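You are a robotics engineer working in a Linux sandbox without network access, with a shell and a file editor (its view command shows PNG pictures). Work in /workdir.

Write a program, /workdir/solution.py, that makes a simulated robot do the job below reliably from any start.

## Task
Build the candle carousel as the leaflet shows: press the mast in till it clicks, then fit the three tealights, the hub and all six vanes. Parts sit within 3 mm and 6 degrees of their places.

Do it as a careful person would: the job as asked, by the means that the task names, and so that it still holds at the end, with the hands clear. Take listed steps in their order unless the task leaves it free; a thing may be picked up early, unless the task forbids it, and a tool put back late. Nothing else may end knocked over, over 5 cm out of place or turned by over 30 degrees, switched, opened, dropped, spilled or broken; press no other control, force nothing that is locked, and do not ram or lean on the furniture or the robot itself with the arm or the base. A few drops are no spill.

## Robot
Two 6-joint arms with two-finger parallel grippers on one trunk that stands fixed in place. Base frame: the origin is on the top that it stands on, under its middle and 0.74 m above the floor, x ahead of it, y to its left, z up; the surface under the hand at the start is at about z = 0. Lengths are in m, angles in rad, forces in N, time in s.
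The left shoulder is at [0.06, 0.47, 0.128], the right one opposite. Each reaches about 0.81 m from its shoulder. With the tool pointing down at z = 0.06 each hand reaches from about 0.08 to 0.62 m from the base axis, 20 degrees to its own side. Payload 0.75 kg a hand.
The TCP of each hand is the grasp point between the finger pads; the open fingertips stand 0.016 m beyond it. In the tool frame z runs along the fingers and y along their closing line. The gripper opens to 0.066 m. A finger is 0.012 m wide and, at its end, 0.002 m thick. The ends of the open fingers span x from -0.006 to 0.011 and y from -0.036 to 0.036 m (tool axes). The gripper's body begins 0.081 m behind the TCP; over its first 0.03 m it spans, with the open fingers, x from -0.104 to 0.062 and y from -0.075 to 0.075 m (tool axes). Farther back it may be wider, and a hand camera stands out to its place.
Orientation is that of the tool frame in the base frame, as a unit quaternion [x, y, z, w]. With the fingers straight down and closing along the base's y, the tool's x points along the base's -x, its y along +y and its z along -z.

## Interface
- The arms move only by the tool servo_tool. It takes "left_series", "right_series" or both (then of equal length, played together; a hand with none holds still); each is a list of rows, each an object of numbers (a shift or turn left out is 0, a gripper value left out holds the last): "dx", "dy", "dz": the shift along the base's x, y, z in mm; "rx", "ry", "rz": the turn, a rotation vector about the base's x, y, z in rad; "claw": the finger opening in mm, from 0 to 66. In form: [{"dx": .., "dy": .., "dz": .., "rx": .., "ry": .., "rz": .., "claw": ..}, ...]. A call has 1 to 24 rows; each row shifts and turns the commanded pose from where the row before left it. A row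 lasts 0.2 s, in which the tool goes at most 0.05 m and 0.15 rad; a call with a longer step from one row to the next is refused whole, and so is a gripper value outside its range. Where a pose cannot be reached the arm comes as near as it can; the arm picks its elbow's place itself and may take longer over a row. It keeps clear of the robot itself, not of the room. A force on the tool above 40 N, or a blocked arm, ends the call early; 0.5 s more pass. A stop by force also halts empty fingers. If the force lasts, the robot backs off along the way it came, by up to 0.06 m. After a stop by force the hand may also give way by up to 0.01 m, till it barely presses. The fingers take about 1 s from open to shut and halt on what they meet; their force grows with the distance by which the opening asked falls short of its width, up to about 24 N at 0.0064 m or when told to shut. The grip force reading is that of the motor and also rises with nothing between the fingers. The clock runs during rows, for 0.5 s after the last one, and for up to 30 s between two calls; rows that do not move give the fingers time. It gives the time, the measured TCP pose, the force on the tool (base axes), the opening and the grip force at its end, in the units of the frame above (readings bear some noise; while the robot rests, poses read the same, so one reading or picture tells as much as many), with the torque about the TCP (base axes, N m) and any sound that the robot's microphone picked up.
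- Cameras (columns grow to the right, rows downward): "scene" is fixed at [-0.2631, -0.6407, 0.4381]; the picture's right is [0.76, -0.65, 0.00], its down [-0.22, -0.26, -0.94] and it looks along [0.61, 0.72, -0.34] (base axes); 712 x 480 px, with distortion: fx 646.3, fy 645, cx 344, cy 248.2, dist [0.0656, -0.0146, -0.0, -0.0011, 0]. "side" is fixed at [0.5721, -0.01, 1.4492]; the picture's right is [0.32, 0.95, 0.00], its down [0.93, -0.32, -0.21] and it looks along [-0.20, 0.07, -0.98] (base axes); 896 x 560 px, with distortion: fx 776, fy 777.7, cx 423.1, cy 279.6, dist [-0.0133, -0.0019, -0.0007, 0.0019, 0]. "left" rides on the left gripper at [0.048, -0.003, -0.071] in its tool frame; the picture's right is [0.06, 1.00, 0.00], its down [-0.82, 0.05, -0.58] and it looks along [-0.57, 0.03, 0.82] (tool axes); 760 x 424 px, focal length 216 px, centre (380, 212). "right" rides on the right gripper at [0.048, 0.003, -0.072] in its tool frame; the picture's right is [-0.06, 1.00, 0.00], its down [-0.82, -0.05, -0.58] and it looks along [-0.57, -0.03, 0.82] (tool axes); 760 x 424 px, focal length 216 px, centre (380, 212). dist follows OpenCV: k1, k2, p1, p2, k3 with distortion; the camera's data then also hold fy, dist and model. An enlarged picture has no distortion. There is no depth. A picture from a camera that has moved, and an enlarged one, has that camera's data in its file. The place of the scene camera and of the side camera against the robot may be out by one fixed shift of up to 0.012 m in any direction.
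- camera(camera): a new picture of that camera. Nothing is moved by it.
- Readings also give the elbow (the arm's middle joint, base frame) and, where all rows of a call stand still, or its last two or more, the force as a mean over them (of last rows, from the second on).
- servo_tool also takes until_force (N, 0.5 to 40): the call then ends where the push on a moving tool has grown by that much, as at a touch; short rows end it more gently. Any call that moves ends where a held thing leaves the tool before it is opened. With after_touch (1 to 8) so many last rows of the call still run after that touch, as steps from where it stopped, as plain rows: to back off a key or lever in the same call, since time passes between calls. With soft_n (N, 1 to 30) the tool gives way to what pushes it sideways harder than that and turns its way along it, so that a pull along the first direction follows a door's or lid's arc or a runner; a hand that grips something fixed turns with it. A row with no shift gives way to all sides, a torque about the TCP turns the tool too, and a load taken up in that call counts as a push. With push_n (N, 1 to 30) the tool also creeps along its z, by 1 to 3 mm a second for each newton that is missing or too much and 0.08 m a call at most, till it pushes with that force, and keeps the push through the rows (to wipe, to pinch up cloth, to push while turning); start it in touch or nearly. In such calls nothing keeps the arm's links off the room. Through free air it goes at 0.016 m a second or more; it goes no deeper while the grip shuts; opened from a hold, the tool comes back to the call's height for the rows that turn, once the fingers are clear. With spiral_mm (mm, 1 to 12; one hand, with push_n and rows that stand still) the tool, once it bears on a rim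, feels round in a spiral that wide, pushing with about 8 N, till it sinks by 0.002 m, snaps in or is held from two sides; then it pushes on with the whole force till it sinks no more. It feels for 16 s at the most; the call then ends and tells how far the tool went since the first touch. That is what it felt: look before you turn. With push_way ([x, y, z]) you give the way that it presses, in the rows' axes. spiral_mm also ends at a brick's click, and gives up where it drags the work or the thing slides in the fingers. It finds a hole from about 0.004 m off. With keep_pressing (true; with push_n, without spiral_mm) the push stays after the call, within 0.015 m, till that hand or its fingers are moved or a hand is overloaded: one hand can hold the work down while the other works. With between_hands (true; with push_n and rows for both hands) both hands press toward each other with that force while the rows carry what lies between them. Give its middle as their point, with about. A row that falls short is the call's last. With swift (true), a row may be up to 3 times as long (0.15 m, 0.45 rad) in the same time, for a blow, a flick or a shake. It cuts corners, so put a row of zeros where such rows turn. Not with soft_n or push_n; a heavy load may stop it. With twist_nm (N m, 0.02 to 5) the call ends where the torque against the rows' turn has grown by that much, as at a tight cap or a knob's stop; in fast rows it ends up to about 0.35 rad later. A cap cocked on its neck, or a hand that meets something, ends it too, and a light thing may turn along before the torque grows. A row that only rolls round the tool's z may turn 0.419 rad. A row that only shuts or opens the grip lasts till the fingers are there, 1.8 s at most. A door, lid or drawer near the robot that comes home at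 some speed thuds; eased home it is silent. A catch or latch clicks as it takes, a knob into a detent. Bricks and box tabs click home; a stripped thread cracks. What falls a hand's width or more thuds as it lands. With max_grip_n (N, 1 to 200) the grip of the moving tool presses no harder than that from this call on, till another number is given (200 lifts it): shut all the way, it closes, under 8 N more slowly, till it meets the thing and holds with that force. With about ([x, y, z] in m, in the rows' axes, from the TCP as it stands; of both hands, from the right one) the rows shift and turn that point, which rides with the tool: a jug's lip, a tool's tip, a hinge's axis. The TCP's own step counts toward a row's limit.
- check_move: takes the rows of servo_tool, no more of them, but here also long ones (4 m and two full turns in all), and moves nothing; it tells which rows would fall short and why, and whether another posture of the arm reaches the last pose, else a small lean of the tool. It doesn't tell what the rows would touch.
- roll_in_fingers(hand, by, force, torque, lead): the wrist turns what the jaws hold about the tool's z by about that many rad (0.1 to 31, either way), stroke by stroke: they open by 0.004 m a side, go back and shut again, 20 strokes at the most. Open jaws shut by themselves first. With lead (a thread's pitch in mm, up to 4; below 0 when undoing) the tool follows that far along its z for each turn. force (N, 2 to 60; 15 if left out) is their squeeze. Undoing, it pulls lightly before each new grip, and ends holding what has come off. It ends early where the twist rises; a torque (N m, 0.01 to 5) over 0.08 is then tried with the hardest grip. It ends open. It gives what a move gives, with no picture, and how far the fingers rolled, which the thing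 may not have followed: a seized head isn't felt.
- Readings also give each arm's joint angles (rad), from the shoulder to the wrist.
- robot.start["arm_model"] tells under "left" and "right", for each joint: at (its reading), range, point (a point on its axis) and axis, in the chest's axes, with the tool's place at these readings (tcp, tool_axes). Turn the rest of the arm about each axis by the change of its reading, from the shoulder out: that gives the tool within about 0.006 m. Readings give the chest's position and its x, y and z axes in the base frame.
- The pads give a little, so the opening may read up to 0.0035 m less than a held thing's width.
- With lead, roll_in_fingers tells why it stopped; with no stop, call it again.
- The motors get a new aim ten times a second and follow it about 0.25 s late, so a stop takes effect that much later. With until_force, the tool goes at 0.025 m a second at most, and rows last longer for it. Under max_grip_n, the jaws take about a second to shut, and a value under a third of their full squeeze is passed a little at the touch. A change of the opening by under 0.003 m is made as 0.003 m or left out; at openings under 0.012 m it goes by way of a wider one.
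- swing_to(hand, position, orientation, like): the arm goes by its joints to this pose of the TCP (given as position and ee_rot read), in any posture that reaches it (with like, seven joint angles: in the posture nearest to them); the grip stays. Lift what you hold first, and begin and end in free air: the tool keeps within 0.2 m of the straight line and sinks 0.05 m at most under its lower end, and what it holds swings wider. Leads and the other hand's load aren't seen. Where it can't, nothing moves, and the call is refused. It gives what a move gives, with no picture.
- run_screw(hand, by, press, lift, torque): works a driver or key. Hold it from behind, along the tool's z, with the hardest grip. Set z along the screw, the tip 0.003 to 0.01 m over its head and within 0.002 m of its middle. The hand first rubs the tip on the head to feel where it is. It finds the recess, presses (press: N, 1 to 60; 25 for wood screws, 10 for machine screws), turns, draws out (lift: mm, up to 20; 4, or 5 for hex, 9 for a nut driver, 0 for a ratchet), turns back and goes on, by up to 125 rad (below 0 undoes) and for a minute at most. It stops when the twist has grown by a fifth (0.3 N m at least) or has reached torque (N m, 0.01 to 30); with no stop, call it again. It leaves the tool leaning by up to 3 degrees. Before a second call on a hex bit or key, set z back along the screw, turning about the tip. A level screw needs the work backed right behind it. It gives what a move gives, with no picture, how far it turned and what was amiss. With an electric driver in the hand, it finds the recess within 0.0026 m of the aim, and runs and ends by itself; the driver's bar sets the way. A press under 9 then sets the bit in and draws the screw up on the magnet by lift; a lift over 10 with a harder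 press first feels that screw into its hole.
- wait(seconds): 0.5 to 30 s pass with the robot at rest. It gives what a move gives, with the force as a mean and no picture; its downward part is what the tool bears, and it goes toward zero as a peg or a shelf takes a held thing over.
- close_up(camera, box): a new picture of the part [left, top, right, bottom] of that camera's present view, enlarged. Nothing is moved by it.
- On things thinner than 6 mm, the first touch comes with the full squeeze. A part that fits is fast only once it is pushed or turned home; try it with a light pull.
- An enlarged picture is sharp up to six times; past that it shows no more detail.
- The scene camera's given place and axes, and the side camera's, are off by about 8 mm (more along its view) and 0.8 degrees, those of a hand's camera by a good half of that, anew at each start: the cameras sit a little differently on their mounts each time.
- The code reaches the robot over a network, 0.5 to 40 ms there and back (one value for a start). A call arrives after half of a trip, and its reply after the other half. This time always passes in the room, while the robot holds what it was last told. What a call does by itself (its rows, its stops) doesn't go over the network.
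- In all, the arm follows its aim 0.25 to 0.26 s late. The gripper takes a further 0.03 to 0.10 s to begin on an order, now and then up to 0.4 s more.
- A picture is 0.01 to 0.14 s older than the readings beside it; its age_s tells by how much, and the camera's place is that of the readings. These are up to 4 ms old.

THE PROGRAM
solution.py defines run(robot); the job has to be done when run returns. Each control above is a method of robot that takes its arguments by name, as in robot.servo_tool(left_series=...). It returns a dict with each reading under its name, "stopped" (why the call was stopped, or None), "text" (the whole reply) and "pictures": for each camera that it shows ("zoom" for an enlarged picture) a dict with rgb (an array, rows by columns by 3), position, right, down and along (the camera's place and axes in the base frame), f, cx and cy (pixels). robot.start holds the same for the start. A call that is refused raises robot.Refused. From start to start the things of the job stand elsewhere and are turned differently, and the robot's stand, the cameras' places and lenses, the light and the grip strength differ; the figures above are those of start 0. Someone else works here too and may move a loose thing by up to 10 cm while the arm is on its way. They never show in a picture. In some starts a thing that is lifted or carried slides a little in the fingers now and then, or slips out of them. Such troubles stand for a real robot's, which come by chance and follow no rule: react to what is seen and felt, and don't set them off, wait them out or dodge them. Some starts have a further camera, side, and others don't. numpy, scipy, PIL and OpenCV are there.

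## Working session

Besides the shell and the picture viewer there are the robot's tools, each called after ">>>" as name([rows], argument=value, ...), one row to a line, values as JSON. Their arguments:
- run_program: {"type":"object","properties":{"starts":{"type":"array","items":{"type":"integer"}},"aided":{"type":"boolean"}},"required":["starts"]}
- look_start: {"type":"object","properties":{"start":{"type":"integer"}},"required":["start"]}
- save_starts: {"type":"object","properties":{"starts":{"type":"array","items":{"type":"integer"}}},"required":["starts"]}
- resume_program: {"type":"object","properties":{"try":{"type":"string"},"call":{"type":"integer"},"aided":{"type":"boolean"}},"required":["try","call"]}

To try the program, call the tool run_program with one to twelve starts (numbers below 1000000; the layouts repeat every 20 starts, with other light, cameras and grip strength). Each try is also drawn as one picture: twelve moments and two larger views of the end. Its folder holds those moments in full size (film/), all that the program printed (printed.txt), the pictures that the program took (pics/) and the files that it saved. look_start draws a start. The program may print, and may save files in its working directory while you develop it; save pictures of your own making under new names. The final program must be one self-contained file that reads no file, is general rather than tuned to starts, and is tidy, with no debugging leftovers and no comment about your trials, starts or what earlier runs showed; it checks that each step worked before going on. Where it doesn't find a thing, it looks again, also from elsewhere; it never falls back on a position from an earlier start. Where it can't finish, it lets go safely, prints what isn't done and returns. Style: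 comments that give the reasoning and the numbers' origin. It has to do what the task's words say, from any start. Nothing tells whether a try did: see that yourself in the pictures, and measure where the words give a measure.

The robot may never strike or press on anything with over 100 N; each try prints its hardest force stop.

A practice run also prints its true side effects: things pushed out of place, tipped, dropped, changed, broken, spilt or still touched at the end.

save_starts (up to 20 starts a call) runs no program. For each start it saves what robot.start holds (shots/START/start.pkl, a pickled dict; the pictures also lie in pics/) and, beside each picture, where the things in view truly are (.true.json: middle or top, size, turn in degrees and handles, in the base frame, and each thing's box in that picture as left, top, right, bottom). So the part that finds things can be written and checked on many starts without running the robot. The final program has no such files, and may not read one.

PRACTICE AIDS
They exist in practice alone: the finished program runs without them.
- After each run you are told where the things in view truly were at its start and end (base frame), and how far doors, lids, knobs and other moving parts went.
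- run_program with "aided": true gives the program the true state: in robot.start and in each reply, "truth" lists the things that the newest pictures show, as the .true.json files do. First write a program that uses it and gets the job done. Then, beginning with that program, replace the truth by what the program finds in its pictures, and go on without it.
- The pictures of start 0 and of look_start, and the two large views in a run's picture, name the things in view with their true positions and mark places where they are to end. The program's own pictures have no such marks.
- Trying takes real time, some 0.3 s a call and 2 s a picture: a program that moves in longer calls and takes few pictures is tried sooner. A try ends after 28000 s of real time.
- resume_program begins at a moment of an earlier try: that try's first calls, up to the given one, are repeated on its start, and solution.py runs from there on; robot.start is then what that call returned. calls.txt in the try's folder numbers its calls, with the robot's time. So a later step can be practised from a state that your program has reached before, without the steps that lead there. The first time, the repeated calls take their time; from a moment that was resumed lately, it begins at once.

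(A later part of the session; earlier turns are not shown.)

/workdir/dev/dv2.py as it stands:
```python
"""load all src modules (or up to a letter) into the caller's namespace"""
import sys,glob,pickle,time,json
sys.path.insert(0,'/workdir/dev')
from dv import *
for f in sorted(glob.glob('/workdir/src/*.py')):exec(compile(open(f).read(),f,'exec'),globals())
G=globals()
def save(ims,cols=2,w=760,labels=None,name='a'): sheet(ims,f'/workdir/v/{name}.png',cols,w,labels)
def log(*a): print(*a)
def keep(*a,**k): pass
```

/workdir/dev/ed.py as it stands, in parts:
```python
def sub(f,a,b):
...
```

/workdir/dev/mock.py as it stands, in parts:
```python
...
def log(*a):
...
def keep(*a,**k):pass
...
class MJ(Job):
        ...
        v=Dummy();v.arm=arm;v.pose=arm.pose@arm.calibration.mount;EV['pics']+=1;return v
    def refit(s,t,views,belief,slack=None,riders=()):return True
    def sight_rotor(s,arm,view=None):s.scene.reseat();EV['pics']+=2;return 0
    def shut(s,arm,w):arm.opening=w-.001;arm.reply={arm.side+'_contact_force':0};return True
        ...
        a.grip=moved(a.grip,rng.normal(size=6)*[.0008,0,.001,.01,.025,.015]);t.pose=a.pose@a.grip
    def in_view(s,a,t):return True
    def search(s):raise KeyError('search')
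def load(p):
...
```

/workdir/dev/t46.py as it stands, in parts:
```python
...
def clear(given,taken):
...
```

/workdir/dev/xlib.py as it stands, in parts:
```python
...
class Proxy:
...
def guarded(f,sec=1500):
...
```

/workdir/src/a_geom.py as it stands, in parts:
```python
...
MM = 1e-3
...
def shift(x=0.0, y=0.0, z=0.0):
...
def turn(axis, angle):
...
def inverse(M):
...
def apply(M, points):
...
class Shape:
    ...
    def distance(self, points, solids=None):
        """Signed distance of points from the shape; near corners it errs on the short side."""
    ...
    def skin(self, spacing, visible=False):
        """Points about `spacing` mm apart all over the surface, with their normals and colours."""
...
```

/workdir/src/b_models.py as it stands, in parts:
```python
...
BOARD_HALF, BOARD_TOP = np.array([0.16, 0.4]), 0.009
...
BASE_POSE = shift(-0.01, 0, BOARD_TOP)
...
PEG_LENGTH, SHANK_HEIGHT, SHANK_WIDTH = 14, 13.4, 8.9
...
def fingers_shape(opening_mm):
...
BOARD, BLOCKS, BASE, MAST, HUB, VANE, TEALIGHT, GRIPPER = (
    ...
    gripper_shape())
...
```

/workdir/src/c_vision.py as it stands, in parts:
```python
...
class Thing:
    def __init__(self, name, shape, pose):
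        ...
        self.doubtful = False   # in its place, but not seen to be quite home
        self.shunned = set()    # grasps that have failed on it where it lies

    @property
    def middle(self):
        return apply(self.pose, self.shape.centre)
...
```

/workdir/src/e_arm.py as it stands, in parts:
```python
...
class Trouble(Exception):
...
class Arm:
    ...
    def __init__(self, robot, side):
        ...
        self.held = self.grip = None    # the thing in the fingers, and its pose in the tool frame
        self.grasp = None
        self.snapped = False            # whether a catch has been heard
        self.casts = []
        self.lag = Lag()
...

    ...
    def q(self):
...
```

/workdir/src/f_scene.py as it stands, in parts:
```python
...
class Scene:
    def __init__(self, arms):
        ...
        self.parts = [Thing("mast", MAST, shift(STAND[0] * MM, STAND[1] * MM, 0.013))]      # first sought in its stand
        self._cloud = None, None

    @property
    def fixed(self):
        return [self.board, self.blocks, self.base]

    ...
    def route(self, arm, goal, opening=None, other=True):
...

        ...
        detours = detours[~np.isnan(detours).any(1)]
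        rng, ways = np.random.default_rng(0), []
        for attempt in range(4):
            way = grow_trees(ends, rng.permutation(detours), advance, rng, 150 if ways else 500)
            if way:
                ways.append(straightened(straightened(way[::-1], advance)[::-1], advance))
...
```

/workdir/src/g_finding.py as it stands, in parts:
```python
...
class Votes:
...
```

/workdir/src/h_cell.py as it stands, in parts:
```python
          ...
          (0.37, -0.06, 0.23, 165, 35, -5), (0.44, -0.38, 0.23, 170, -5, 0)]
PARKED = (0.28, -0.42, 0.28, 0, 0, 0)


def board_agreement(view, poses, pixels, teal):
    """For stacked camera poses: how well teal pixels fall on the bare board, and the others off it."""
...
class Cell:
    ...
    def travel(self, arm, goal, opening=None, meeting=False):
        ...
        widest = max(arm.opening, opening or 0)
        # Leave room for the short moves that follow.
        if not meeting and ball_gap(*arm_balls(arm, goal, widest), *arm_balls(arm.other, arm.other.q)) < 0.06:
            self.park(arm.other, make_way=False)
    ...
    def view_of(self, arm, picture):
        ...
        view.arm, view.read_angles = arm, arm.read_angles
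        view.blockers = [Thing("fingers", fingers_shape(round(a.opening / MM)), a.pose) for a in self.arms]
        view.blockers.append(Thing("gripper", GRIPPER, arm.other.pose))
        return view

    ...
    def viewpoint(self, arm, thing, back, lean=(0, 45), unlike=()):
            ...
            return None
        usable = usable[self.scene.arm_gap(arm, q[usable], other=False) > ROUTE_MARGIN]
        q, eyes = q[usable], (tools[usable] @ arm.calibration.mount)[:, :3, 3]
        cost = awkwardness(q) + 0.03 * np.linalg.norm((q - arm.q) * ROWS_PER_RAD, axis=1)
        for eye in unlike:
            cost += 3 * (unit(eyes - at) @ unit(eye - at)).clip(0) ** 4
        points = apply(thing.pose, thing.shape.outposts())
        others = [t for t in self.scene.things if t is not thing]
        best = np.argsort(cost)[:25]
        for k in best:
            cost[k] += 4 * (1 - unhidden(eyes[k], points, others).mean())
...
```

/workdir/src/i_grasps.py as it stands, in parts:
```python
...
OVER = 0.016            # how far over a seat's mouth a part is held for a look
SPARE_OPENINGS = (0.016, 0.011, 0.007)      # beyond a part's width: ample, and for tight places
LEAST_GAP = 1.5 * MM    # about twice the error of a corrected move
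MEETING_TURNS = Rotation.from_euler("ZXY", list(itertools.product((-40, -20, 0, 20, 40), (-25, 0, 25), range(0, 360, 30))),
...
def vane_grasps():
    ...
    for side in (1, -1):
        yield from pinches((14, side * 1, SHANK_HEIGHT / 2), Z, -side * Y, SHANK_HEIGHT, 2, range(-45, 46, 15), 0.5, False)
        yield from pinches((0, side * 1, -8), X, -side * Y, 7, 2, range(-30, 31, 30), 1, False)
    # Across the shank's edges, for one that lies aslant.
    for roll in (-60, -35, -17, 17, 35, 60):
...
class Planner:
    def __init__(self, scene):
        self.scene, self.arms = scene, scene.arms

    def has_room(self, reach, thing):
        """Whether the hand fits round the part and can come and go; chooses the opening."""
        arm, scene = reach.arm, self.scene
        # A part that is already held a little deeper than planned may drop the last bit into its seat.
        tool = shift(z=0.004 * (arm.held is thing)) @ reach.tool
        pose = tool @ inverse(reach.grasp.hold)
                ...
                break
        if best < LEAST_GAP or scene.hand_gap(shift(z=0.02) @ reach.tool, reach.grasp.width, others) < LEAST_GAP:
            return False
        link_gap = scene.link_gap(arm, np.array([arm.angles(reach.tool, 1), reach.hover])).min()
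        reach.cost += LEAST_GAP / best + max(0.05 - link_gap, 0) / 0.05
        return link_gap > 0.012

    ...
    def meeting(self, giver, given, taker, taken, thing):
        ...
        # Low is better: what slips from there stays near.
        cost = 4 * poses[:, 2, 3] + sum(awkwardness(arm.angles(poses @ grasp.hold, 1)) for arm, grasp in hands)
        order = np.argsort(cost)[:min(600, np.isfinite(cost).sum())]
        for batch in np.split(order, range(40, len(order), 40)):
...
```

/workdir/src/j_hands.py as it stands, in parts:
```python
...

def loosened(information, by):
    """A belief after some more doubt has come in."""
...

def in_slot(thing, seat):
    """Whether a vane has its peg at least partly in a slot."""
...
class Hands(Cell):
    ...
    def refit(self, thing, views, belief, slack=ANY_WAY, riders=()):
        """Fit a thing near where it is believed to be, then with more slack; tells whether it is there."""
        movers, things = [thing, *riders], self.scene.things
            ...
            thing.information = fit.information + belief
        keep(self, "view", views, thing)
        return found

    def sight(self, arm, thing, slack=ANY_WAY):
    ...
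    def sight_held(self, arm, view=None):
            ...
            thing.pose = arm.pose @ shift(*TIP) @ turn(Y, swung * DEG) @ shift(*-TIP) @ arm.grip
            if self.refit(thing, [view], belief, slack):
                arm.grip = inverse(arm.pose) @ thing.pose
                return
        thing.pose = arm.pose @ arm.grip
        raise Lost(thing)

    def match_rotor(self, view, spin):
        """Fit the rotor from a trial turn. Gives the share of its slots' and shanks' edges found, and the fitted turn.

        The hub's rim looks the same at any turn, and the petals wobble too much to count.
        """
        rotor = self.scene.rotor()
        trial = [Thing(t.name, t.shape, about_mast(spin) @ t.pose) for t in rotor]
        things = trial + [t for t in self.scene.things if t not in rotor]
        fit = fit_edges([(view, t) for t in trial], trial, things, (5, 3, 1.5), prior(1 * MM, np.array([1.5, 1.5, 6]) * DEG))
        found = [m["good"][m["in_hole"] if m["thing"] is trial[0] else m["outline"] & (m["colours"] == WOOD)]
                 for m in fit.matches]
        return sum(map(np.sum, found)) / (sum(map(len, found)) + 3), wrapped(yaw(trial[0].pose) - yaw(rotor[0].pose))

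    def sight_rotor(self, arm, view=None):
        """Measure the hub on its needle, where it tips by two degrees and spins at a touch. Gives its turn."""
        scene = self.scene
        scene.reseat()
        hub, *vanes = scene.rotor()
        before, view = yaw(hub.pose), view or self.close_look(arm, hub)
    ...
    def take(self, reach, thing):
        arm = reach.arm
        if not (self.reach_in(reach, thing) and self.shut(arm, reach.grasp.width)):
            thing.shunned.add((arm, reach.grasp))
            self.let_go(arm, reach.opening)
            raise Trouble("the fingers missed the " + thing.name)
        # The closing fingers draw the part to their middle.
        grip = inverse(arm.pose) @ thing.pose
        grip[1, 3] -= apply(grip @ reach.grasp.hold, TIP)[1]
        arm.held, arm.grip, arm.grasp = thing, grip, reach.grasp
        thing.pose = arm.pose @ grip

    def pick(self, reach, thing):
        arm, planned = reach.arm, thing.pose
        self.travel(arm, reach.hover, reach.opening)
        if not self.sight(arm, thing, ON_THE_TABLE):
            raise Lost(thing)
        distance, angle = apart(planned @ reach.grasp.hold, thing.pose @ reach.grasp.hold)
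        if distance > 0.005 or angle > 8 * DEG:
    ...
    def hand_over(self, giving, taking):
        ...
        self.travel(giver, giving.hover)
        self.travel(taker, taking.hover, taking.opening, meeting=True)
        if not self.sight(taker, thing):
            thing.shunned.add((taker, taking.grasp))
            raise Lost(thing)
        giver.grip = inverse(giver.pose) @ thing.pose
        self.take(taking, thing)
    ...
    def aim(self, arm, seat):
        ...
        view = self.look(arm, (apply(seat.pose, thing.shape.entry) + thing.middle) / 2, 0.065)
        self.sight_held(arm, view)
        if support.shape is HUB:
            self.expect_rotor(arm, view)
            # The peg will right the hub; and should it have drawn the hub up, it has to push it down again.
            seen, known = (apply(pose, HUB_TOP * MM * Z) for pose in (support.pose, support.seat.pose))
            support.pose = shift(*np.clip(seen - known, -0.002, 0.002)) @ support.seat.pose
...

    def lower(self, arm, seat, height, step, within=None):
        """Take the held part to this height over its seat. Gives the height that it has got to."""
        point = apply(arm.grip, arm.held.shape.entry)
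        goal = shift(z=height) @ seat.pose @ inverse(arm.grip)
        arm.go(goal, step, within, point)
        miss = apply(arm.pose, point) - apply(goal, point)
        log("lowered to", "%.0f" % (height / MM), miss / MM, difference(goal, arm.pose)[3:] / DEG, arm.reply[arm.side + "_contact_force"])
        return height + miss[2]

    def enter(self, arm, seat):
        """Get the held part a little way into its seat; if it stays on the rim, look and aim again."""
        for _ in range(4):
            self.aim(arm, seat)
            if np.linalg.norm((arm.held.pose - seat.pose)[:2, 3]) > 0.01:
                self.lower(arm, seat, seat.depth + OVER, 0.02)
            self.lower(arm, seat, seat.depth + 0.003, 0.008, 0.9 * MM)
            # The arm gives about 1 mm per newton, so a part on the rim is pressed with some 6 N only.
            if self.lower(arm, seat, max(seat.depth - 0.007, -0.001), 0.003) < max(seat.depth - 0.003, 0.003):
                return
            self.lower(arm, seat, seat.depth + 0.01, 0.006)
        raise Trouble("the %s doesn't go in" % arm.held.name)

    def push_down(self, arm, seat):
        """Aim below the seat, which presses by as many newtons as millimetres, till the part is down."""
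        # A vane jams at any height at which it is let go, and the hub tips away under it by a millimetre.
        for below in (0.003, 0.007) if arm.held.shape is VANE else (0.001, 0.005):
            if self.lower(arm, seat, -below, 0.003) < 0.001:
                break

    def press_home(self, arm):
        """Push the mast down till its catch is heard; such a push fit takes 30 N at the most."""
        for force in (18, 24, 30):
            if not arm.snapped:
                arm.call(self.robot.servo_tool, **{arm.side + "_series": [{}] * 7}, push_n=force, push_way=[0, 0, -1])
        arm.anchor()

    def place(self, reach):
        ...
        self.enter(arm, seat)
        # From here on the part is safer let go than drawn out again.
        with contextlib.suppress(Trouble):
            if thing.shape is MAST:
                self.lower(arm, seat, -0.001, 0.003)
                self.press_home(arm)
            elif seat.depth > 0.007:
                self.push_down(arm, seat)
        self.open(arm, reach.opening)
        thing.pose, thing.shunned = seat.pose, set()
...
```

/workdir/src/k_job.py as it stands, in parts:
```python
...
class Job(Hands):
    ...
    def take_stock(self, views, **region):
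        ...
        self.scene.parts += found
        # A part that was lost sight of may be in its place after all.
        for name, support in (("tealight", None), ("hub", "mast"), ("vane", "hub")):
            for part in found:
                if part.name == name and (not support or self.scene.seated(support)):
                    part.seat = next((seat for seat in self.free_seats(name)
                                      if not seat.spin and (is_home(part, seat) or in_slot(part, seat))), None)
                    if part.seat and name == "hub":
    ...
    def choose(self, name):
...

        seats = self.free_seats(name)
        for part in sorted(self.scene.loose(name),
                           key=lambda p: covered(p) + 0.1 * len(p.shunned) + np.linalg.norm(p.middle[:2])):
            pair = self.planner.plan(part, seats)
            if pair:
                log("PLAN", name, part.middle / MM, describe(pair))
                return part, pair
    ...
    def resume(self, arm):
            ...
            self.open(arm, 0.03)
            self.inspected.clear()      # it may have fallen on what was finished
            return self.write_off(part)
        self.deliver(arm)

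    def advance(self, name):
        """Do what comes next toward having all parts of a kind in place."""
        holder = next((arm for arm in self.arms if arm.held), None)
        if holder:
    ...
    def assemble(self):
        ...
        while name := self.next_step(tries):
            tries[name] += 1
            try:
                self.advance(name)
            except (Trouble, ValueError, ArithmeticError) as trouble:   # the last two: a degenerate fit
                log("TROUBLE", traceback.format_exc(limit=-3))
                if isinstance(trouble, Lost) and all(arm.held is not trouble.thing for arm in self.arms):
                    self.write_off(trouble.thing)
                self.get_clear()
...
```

View /workdir/v/a.png

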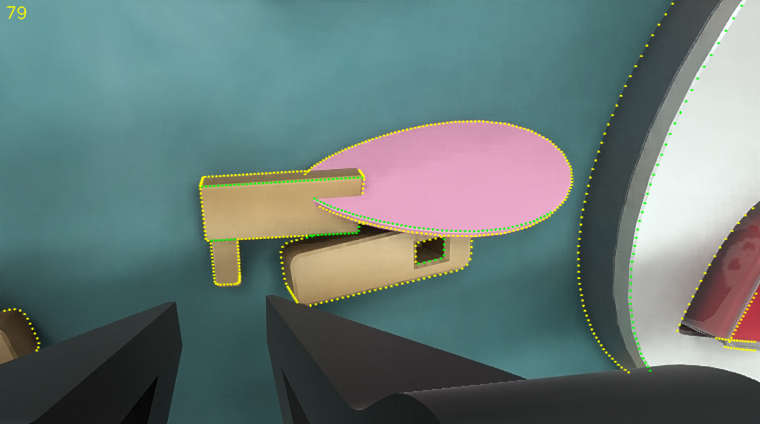

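```bash
cd /workdir; cat > dev/t71.py <<'E'
"""monte carlo: how many vane poses have no pick"""
exec(open('/workdir/dev/mock.py').read().split("if __name__")[0])
rest=[];XY=[]
for p in sorted(glob.glob('runs/02[45]_*/state_survey.pkl')):
    S=pickle.load(open(p,'rb'))
    for d in S['parts']:
        if d['name']=='vane':
            pts=apply(d['pose'],VANE.skin(3)[0]);XY.append(pts.mean(0)[:2])
            if BLOCKS.distance(pts).min()>0.002 and (np.abs(pts[:,:2])<BOARD_HALF).all() and abs(pts[:,2].min()-BOARD_TOP)<0.0012 and pts[:,2].max()<0.04:rest.append(d['pose'])
XY=np.array(XY)
if '-i' in sys.argv:print(len(rest),XY.min(0),XY.max(0),sorted(round(math.degrees(math.atan2(r[2,1],r[2,2]))) for r in rest))
c=load('runs/024_start43/state_survey.pkl');c.scene.parts=c.scene.parts[:1];c.scene.parts[0].pose=BASE_POSE@shift(z=.006)
rng=np.random.default_rng(int(sys.argv[1]));N=int(sys.argv[2]);bad=[];t0=time.time();n=0
SK=VANE.skin(2)[0]
def gap(P):
    pts=apply(P,SK);return min(BLOCKS.distance(pts).min(),BASE.distance(apply(inverse(BASE_POSE),pts)).min())
for k in range(100000):
    if n>=N or time.time()-t0>480:break
    P=turn(Z,rng.uniform(0,6.28))@rest[rng.integers(len(rest))];P[:2,3]+=[rng.uniform(-.13,.12),rng.uniform(-.33,-.05)]-apply(P,VANE.centre)[:2]
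    if not 0<gap(P)<0.004:continue
    n+=1;v=Thing('vane',VANE,P);c.scene.parts[1:]=[v]
    ok=[lg for lg in (1.5*MM,0.01*MM) if not G.__setitem__('LEAST_GAP',lg) and any(c.planner.picks(a,v,grasps_of('vane'),1) for a in c.arms[::-1])]
    if len(ok)<2:bad.append((P,len(ok)))
print(n,'tight',sum(b[1]==1 for b in bad),'none',sum(b[1]==0 for b in bad),time.time()-t0)
pickle.dump(bad,open('/tmp/bad%s.pkl'%sys.argv[1],'wb'))
E
(timeout 550 python3 dev/t71.py 0 150 -i & timeout 550 python3 dev/t71.py 1 150; wait)
```

```text
28 [-0.22 -0.4 ] [0.18 0.23] [-81, -80, -80, -80, -79, -79, -79, -79, -79, -79, -79, -79, -79, -79, -79, -78, -78, -78, -75, -75, -75, -75, -75, -75, -74, -74, 134, 161]
150 tight 2 none 1 26.818881034851074
150 tight 0 none 1 27.742835521697998
```

```bash
cd /workdir; cat > dev/t72.py <<'E'
exec(open('/workdir/dev/dv2.py').read())
seen={}
for p in sorted(glob.glob('runs/02[45]_*/state_survey.pkl')):
    S=pickle.load(open(p,'rb'));out=[]
    for d in S['parts']:
        if d['name']=='vane':
            r=d['pose'];pts=apply(r,VANE.skin(3)[0])
            out.append('%4d/%3d z%2d b%2d%s'%(math.degrees(math.atan2(r[2,1],r[2,2])),math.degrees(math.asin(r[2,0])),pts[:,2].min()/MM,min(99,BLOCKS.distance(pts).min()/MM),' ' if (np.abs(pts[:,:2])<BOARD_HALF).all() else 'E'))
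    print(p[14:16],*out)
E
python3 dev/t72.py
```

```text
40  -83/  7 z 9 b 0   -79/ 13 z-1 b41E  -60/  0 z 3 b45E  -80/  6 z 0 b54E  -78/  6 z 8 b 2     0/  0 z11 b 0 
41  134/  0 z 0 b73E  160/  0 z 9 b12   -79/  6 z 0 b58E  -52/ -8 z 9 b 0   -94/ 19 z 1 b59E    1/  0 z11 b-6 
42  -74/  3 z 8 b64   -31/ -4 z 9 b 0   -36/ -1 z 9 b 0   -79/  6 z 8 b37  -101/ 20 z 1 b77E  -79/  7 z 8 b35 
43  -84/  0 z 0 b71E  -80/  6 z 9 b 1   -74/  3 z 9 b35   -78/  6 z 8 b14E  -78/  5 z 8 b69   -80/  6 z 0 b99E
44  -78/  6 z 8 b19   -83/  8 z 8 b 0   -33/ -3 z 9 b 0   -78/  5 z 9 b24E    0/  0 z11 b-6     0/  0 z11 b-6 
45  -55/ -6 z 9 b 0   -82/ -1 z 0 b99E  -84/ -1 z 0 b70E  -89/  9 z 8 b 1   -79/  7 z 8 b17   162/  1 z-1 b93E
46   -1/-12 z 0 b80E  -76/ 17 z-1 b12E -168/  8 z 0 b93E   11/-17 z 9 b 0     1/  0 z12 b-6   -79/  7 z 0 b92E
47  -53/  0 z-1 b25E   -4/-13 z 8 b 0   -80/  6 z 9 b 2     0/  0 z11 b 0     0/  0 z11 b-6   -79/  5 z 0 b99E
48  -74/  3 z 9 b45   -73/  3 z 9 b19   -84/  0 z 0 b41E  -61/ -4 z 0 b67E    0/  5 z 8 b 0     0/  0 z11 b-6 
51  -75/  3 z 9 b46   161/  0 z 0 b72E  -80/  0 z 1 b75E  -80/  6 z 9 b 3   -79/  6 z 8 b 2   -79/  6 z 8 b24 
52  -80/  7 z 8 b 7   -35/ -1 z 8 b 0   -73/ -3 z 1 b24E  -78/  6 z 8 b 1  -107/ 10 z 0 b60E  -60/ -8 z 4 b66E
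53  -51/-14 z 1 b34E  -53/  0 z 0 b37E    0/  0 z11 b 0     0/  0 z11 b-6     1/  0 z11 b-6 
54  -61/  0 z 4 b27E  -79/  6 z 9 b11   -80/  5 z 0 b58E  -86/  8 z 9 b 0   -81/ 18 z 0 b34E    0/  0 z11 b-6 
55  -79/  6 z 8 b17   -74/  4 z 8 b13   -84/  9 z 7 b59E  -64/ -7 z 3 b58E  -66/ -1 z 0 b63E  -79/  6 z 8 b51 
56  -70/ -4 z 3 b60E   -7/-13 z 9 b 0   -75/  3 z 8 b 4   -80/  6 z 9 b 6   -80/  6 z 9 b 1     0/  0 z11 b 0 
57  -79/  5 z 9 b28E  -16/ -8 z-9 b99E  -51/-11 z 6 b63E  -79/  5 z 9 b30     0/  0 z11 b 0     0/  0 z11 b-6 
58  -74/  3 z 9 b30   133/  0 z 8 b 9   -78/  5 z 9 b24   -52/  0 z 0 b27E  -59/  0 z 3 b33E  -80/  6 z 0 b73E
59    0/-12 z 8 b 0   -78/  6 z 8 b32   -80/  6 z 9 b 1    -6/-13 z 9 b 0     0/  0 z11 b 0     0/  0 z11 b-6 
```

```bash
cd /workdir; cat > /tmp/e2.py <<'E'
exec(open('/workdir/dev/ed.py').read())
# --- grasps and the relaxed pass
sub('i_grasps.py','''        yield from pinches((14, side * 1, SHANK_HEIGHT / 2), Z, -side * Y, SHANK_HEIGHT, 2, range(-45, 46, 15), 0.5, False)
        yield from pinches((0, side * 1, -8), X, -side * Y, 7, 2, range(-30, 31, 30), 1, False)
''','''        for x, z, width, cost in ((14, 0, SHANK_HEIGHT, 0.5), (10, 0, SHANK_HEIGHT, 0.7),
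                                  (0, -PEG_LENGTH, SHANK_HEIGHT + PEG_LENGTH, 1)):
            yield from pinches((x, side, z + width / 2), Z, -side * Y, width, 2, range(-45, 46, 15), cost, False)
        yield from pinches((0, side, -8), X, -side * Y, 7, 2, range(-30, 31, 15), 1, False)
''')
sub('i_grasps.py','''SPARE_OPENINGS = (0.016, 0.011, 0.007)      # beyond a part's width: ample, and for tight places
''','''SPARE_OPENINGS = (0.016, 0.011, 0.007, 0.005)       # beyond a part's width: ample, and for tight places
''')
sub('i_grasps.py','''        self.scene, self.arms = scene, scene.arms
''','''        self.scene, self.arms = scene, scene.arms
        self.setbacks = 0       # since the last part was fitted

    def whim(self, count=None):
        """Random costs that grow with repeated setbacks, so that a plan that fails isn't tried for ever."""
        return 0.5 * np.clip(self.setbacks - 1, 0, 4) * self.scene.rng.random(count)
''')
sub('i_grasps.py','''        if best < LEAST_GAP or scene.hand_gap(shift(z=0.02) @ reach.tool, reach.grasp.width, others) < LEAST_GAP:
            return False
        link_gap = scene.link_gap(arm, np.array([arm.angles(reach.tool, 1), reach.hover])).min()
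        reach.cost += LEAST_GAP / best + max(0.05 - link_gap, 0) / 0.05
''','''        # If there is no other way to get at a part, the tapered fingers may brush what is beside it.
        least = 0.1 * MM if thing.hemmed_in and not reach.seat else LEAST_GAP
        if best < least or scene.hand_gap(shift(z=0.02) @ reach.tool, reach.grasp.width, others) < least:
            return False
        link_gap = scene.link_gap(arm, np.array([arm.angles(reach.tool, 1), reach.hover])).min()
        reach.cost += LEAST_GAP / best + max(0.05 - link_gap, 0) / 0.05 + self.whim()
''')
sub('i_grasps.py','''        cost = 4 * poses[:, 2, 3] + sum(awkwardness(arm.angles(poses @ grasp.hold, 1)) for arm, grasp in hands)
''','''        cost = 4 * poses[:, 2, 3] + self.whim(len(poses))
        cost += sum(awkwardness(arm.angles(poses @ grasp.hold, 1)) for arm, grasp in hands)
''')
sub('c_vision.py','''        self.shunned = set()    # grasps that have failed on it where it lies
''','''        self.shunned = set()    # grasps that have failed on it where it lies
        self.hemmed_in = False  # no grasp has the usual room
        self.seen_closely = False
''')
sub('f_scene.py','''        self._cloud = None, None

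    @property
    def fixed''','''        self._cloud = None, None
        self.rng = np.random.default_rng(0)

    @property
    def fixed''')
sub('f_scene.py','''        rng, ways = np.random.default_rng(0), []
        for attempt in range(4):
            way = grow_trees(ends, rng.permutation(detours), advance, rng, 150 if ways else 500)
''','''        ways = []
        for _ in range(4):
            way = grow_trees(ends, self.rng.permutation(detours), advance, self.rng, 150 if ways else 500)
''')
sub('k_job.py','''        seats = self.free_seats(name)
        for part in sorted(self.scene.loose(name),
                           key=lambda p: covered(p) + 0.1 * len(p.shunned) + np.linalg.norm(p.middle[:2])):
            pair = self.planner.plan(part, seats)
''','''        seats = self.free_seats(name)
        parts = sorted(self.scene.loose(name), key=lambda p: covered(p) + 0.1 * len(p.shunned) + np.linalg.norm(p.middle[:2]))
        for hemmed_in, part in itertools.product((False, True), parts):
            part.hemmed_in = hemmed_in
            pair = self.planner.plan(part, seats)
''')
sub('k_job.py','''        for name, support in (("tealight", None), ("hub", "mast"), ("vane", "hub")):
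''','''        for part in found:
            part.seen_closely = bool(region)
        for name, support in (("tealight", None), ("hub", "mast"), ("vane", "hub")):
''')
sub('k_job.py','''        # A part that was lost sight of may be in its place after all.
        for part in found:
            part.seen_closely = bool(region)
''','''        for part in found:
            part.seen_closely = bool(region)
        # A part that was lost sight of may be in its place after all.
''')
sub('k_job.py','''            self.inspected.clear()      # it may have fallen on what was finished
            return self.write_off(part)
        self.deliver(arm)
''','''            self.inspected.clear()      # it may have fallen on what was finished
            return self.write_off(part)
        # After several setbacks with one hold, it is better to begin anew.
        if self.planner.setbacks % 5 == 4:
            return self.lay_down(arm)
        self.deliver(arm)
''')
sub('k_job.py','''            tries[name] += 1
            try:
                self.advance(name)
            except''','''            tries[name] += 1
            fitted = len(self.scene.seated(name))
            try:
                self.advance(name)
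                if len(self.scene.seated(name)) > fitted:
                    self.planner.setbacks = 0
            except''')
sub('k_job.py','''                if isinstance(trouble, Lost) and all(''','''                self.planner.setbacks += 1
                if isinstance(trouble, Lost) and all(''')
# --- hands
sub('j_hands.py','''def loosened(information, by):''','''@contextlib.contextmanager
def trying(reach, thing):
    """If something goes wrong within, that grasp is avoided from then on."""
    try:
        yield
    except Trouble:
        thing.shunned.add((reach.arm, reach.grasp))
        raise


def loosened(information, by):''')
sub('j_hands.py','''        """Fit a thing near where it is believed to be, then with more slack; tells whether it is there."""''',
'''        """Fit a thing near where it is believed to be, then with more slack.

        Gives the share of its outline that is found, or 0 if it isn't there.
        """''')
sub('j_hands.py','''        keep(self, "view", views, thing)
        return found
''','''        keep(self, "view", views, thing)
        return fit.share * found
''')
sub('j_hands.py','''            if self.refit(thing, [view], belief, slack):
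                arm.grip = inverse(arm.pose) @ thing.pose
                return
        thing.pose = arm.pose @ arm.grip
        raise Lost(thing)
''','''            if self.refit(thing, [view], belief, slack):
                before, arm.grip = arm.grip, inverse(arm.pose) @ thing.pose
                slide = apply(arm.grip, thing.shape.entry) - apply(before, thing.shape.entry)
                arm.unsure |= np.linalg.norm(slide) > 2.5 * MM
                return
        thing.pose = arm.pose @ arm.grip
        raise Lost(thing)

    def show(self, arm):
        """Let the other hand look at a held part from the side.

        A hand's own camera sees little of what it holds, and may misjudge by 3 mm how far off that is.
        """
        thing, arm.unsure = arm.held, False
        goal = self.viewpoint(arm.other, thing, 0.14, (0, 75), [(arm.pose @ arm.calibration.mount)[:3, 3]])
        log("show", goal)
        if goal is not None:
            with contextlib.suppress(Trouble):
                self.travel(arm.other, goal, meeting=True)
                thing.information = turned_belief(IN_THE_FINGERS, arm.pose[:3, :3])
                if self.sight(arm.other, thing) and self.sight(arm, thing):
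                    arm.grip = inverse(arm.pose) @ thing.pose
                thing.pose = arm.pose @ arm.grip
''')
sub('j_hands.py','''        if not (self.reach_in(reach, thing) and self.shut(arm, reach.grasp.width)):
            thing.shunned.add((arm, reach.grasp))
            self.let_go(arm, reach.opening)
            raise Trouble("the fingers missed the " + thing.name)
''','''        with trying(reach, thing):
            if not (self.reach_in(reach, thing) and self.shut(arm, reach.grasp.width)):
                self.let_go(arm, reach.opening)
                raise Trouble("the fingers missed the " + thing.name)
''')
sub('j_hands.py','''        arm.held, arm.grip, arm.grasp = thing, grip, reach.grasp
''','''        arm.held, arm.grip, arm.grasp, arm.unsure = thing, grip, reach.grasp, False
''')
sub('j_hands.py','''        self.travel(arm, reach.hover, reach.opening)
        if not self.sight(arm, thing, ON_THE_TABLE):
            raise Lost(thing)
''','''        with trying(reach, thing):
            self.travel(arm, reach.hover, reach.opening)
        # A poor fit may mean that from afar a part was taken to lie the wrong way up.
        if self.sight(arm, thing, ON_THE_TABLE) < thing.shape.least_share + 0.13 * (not thing.seen_closely):
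            raise Lost(thing)
''')
sub('j_hands.py','''        self.travel(taker, taking.hover, taking.opening, meeting=True)
        if not self.sight(taker, thing):
            thing.shunned.add((taker, taking.grasp))
            raise Lost(thing)
''','''        with trying(taking, thing):
            self.travel(taker, taking.hover, taking.opening, meeting=True)
            if not self.sight(taker, thing):
                raise Lost(thing)
''')
sub('j_hands.py','''        self.sight_held(arm, view)
        if support.shape is HUB:
''','''        self.sight_held(arm, view)
        if arm.unsure and support is not scene.board:
            self.show(arm)
        if support.shape is HUB:
''')
s=open('/workdir/src/j_hands.py').read()
a=s.index('    def lower(self');b=s.index('    def press_home(')
s=s[:a]+'''    def lower(self, arm, seat, height, step, within=None):
        """Take the held part to this height over its seat."""
        arm.go(shift(z=height) @ seat.pose @ inverse(arm.grip), step, within, apply(arm.grip, arm.held.shape.entry))
        log("lowered to", "%.0f" % (height / MM), (offset(arm.held, seat) - height * Z) / MM, arm.reply[arm.side + "_contact_force"])

    def enter(self, arm, seat):
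        """Get the held part into its seat; if it stays on the rim or slips off it, look and aim again."""
        thing = arm.held
        for _ in range(4):
            self.aim(arm, seat)
            if np.linalg.norm(offset(thing, seat)[:2]) > 0.01:
                self.lower(arm, seat, seat.depth + OVER, 0.02)
            self.lower(arm, seat, seat.depth + 0.003, 0.008, 0.9 * MM)
            # The arm gives about 1 mm per newton, so a part on the rim is pressed with some 6 N only.
            self.lower(arm, seat, max(seat.depth - 0.007, -0.001), 0.003)
            if offset(thing, seat)[2] < max(seat.depth - 0.003, 0.003) and self.push_down(arm, seat):
                return
            arm.go(shift(z=seat.depth + 0.01 - offset(thing, seat)[2]) @ arm.pose, 0.006)
            arm.unsure = True
        raise Trouble("the %s doesn't go in" % thing.name)

    def push_down(self, arm, seat):
        """Aim below the seat, which presses by as many newtons as millimetres. Tells whether the part is in."""
        # A vane may jam at any height, and the hub tips away under it by a millimetre.
        aims = {VANE: (-0.003, -0.007), HUB: (-0.001, -0.005), MAST: (-0.001,), TEALIGHT: ()}[arm.held.shape]
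        for height in aims if seat.depth else ():
            with contextlib.suppress(Trouble):
                self.lower(arm, seat, height, 0.003)
            x, y, z = offset(arm.held, seat)
            if z > seat.depth - 0.006 or math.hypot(x, y) > 0.005:
                return False
            if z < 0.001:
                break
        return True

'''+s[b:]
open('/workdir/src/j_hands.py','w').write(s)
sub('j_hands.py','''        # From here on the part is safer let go than drawn out again.
        with contextlib.suppress(Trouble):
            if thing.shape is MAST:
                self.lower(arm, seat, -0.001, 0.003)
                self.press_home(arm)
            elif seat.depth > 0.007:
                self.push_down(arm, seat)
''','''        if thing.shape is MAST:
            # It may have clicked even if the push breaks off, and must not be pulled at then.
            with contextlib.suppress(Trouble):
                self.press_home(arm)
''')
sub('j_hands.py','''def in_slot(thing, seat):''','''def offset(thing, seat):
    """Where the end of a part that goes in first is, from where it will be."""
    return apply(thing.pose, thing.shape.entry) - apply(seat.pose, thing.shape.entry)


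def in_slot(thing, seat):''')
sub('e_arm.py','''        self.grasp = None
''','''        self.grasp = None
        self.unsure = False             # whether that pose is in doubt
''')
sub('h_cell.py','''        usable = usable[self.scene.arm_gap(arm, q[usable], other=False) > ROUTE_MARGIN]
''','''        usable = usable[self.scene.arm_gap(arm, q[usable], other=False) > ROUTE_MARGIN]
        others = [t for t in self.scene.things if t is not thing]
        if arm.other.held is thing:
            usable = usable[ball_gap(*arm_balls(arm, q[usable]), *arm_balls(arm.other, arm.other.q)) > ARMS_APART]
            others += hand_things(arm.other)
''')
sub('h_cell.py','''        others = [t for t in self.scene.things if t is not thing]
        best = np.argsort(cost)[:25]
''','''        best = np.argsort(cost)[:25]
''')
sub('h_cell.py','''        view.blockers = [Thing("fingers", fingers_shape(round(a.opening / MM)), a.pose) for a in self.arms]
        view.blockers.append(Thing("gripper", GRIPPER, arm.other.pose))
''','''        view.blockers = [hand_things(a)[0] for a in self.arms] + hand_things(arm.other)[1:]
''')
sub('h_cell.py','''def board_agreement(''','''def hand_things(arm):
    return [Thing("fingers", fingers_shape(round(arm.opening / MM)), arm.pose), Thing("gripper", GRIPPER, arm.pose)]


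def board_agreement(''')
sub('h_cell.py','''        # Leave room for the short moves that follow.
        if not meeting and ball_gap(*arm_balls(arm, goal, widest), *arm_balls(arm.other, arm.other.q)) < 0.06:''','''        if not meeting and ball_gap(*arm_balls(arm, goal, widest), *arm_balls(arm.other, arm.other.q)) < ARMS_APART:''')
sub('h_cell.py','''PARKED = (0.28, -0.42, 0.28, 0, 0, 0)
''','''PARKED = (0.28, -0.42, 0.28, 0, 0, 0)
ARMS_APART = 0.06       # leaves room for the short straight moves, which don't mind the other arm
''')
sub('j_hands.py','''*arm_balls(arm.other, arm.other.q)) < 0.06:''','''*arm_balls(arm.other, arm.other.q)) < ARMS_APART:''')
E
python3 /tmp/e2.py && sed -i 's/def refit(s,t,views,belief,slack=None,riders=()):return True/def refit(s,t,views,belief,slack=None,riders=()):return 1.0/' dev/mock.py; grep -n "def arm_balls" -A10 src/f_scene.py; python3 dev/build.py dev/x_full.py; sed -i 's/abs(pts\[:,2\].min()-BOARD_TOP)<0.0012 and pts\[:,2\].max()<0.04:rest.append(d\[.pose.\])/abs(pts[:,2].min()-BOARD_TOP)<0.0012 and pts[:,2].max()<0.05:rest+=[d["pose"]]*(1 if -1.5<math.atan2(*d["pose"][2,1:3])<-1.2 else 5)/' dev/t71.py; (timeout 550 python3 dev/t71.py 0 500 & timeout 550 python3 dev/t71.py 1 500; wait)
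```

```text
17:def arm_balls(arm, q, opening=None, loaded=True):
18-    """Centres and radii of the balls around an arm and what it holds, for stacked angles."""
19-    half = (arm.opening if opening is None else opening) / 2 / MM
20-    balls = ARM_BALLS + [(3, x, side * (y + half), z, r) for x, y, z, r in FINGER_BALLS for side in (1, -1)]
21-    if arm.held and loaded:
22-        balls = balls + [(3, *point, 4) for point in apply(arm.grip, arm.held.shape.outposts()) / MM]
23-    balls = np.array(balls, float)
24-    poses = links(arm.calibration.base, q)[..., balls[:, 0].astype(int), :3, :]
25-    return (poses @ np.c_[balls[:, 1:4] * MM, np.ones(len(balls))][..., None])[..., 0], balls[:, 4] * MM
26-
27-
built 2942 lines
500 tight 10 none 3 140.62299847602844
500 tight 15 none 1 141.91656041145325
```

```bash
cd /workdir; sed -i 's/^    def in_view(s,a,t):return True/    def in_view(s,a,t):return True\n    def sight_held(s,a,view=None):\n        if "-u" in sys.argv and view is not None:a.unsure=True/; s/elif VERB and a\[0\] in(.PLAN.,.DELIVER.,.drag.)/elif a[0]=="show":EV["show" if a[1] is not None else "noshow"]+=1\n    elif VERB and a[0] in("PLAN","DELIVER","drag")/' dev/mock.py; (timeout 500 python3 dev/mock.py runs/025_start51/state_survey.pkl runs/024_start43/state_survey.pkl & timeout 500 python3 dev/mock.py -u runs/025_start54/state_survey.pkl runs/025_start57/state_survey.pkl; wait) 2>&1 | cut -c1-250
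```

```text
runs/025_start51/state_survey.pkl {'mast': 1, 'tealight': 3, 'hub': 1, 'vane': 6} {'rows': 2002.0, 'pics': 102, 'meet': 6, 'drag': 1} sim~400 cpu 57
runs/025_start54/state_survey.pkl {'mast': 1, 'tealight': 3, 'hub': 1, 'vane': 6} {'rows': 2214.5, 'pics': 122, 'show': 9, 'noshow': 2, 'board': 1, 'meet': 6, 'drag': 1} sim~443 cpu 64
runs/025_start57/state_survey.pkl {'mast': 1, 'tealight': 3, 'hub': 1, 'vane': 6} {'rows': 1997.0, 'pics': 118, 'show': 10, 'board': 1, 'noshow': 1, 'meet': 4} sim~399 cpu 43
runs/024_start43/state_survey.pkl {'mast': 1, 'tealight': 3, 'hub': 1, 'vane': 6} {'rows': 2000.0, 'pics': 102, 'meet': 6, 'drag': 1} sim~400 cpu 63
```

```bash
cd /workdir; cat > dev/x_show.py <<'E'
_run=run
def run(robot):
    if int(os.getcwd().split('start')[-1])%4==0:
        old=Hands.aim
        def aim(s,arm,seat):
            arm.unsure=True;return old(s,arm,seat)
        Hands.aim=aim
    guarded(lambda:_run(Proxy(robot)),3300)
E
python3 dev/build.py dev/x_show.py
```

```text
built 2947 lines
```

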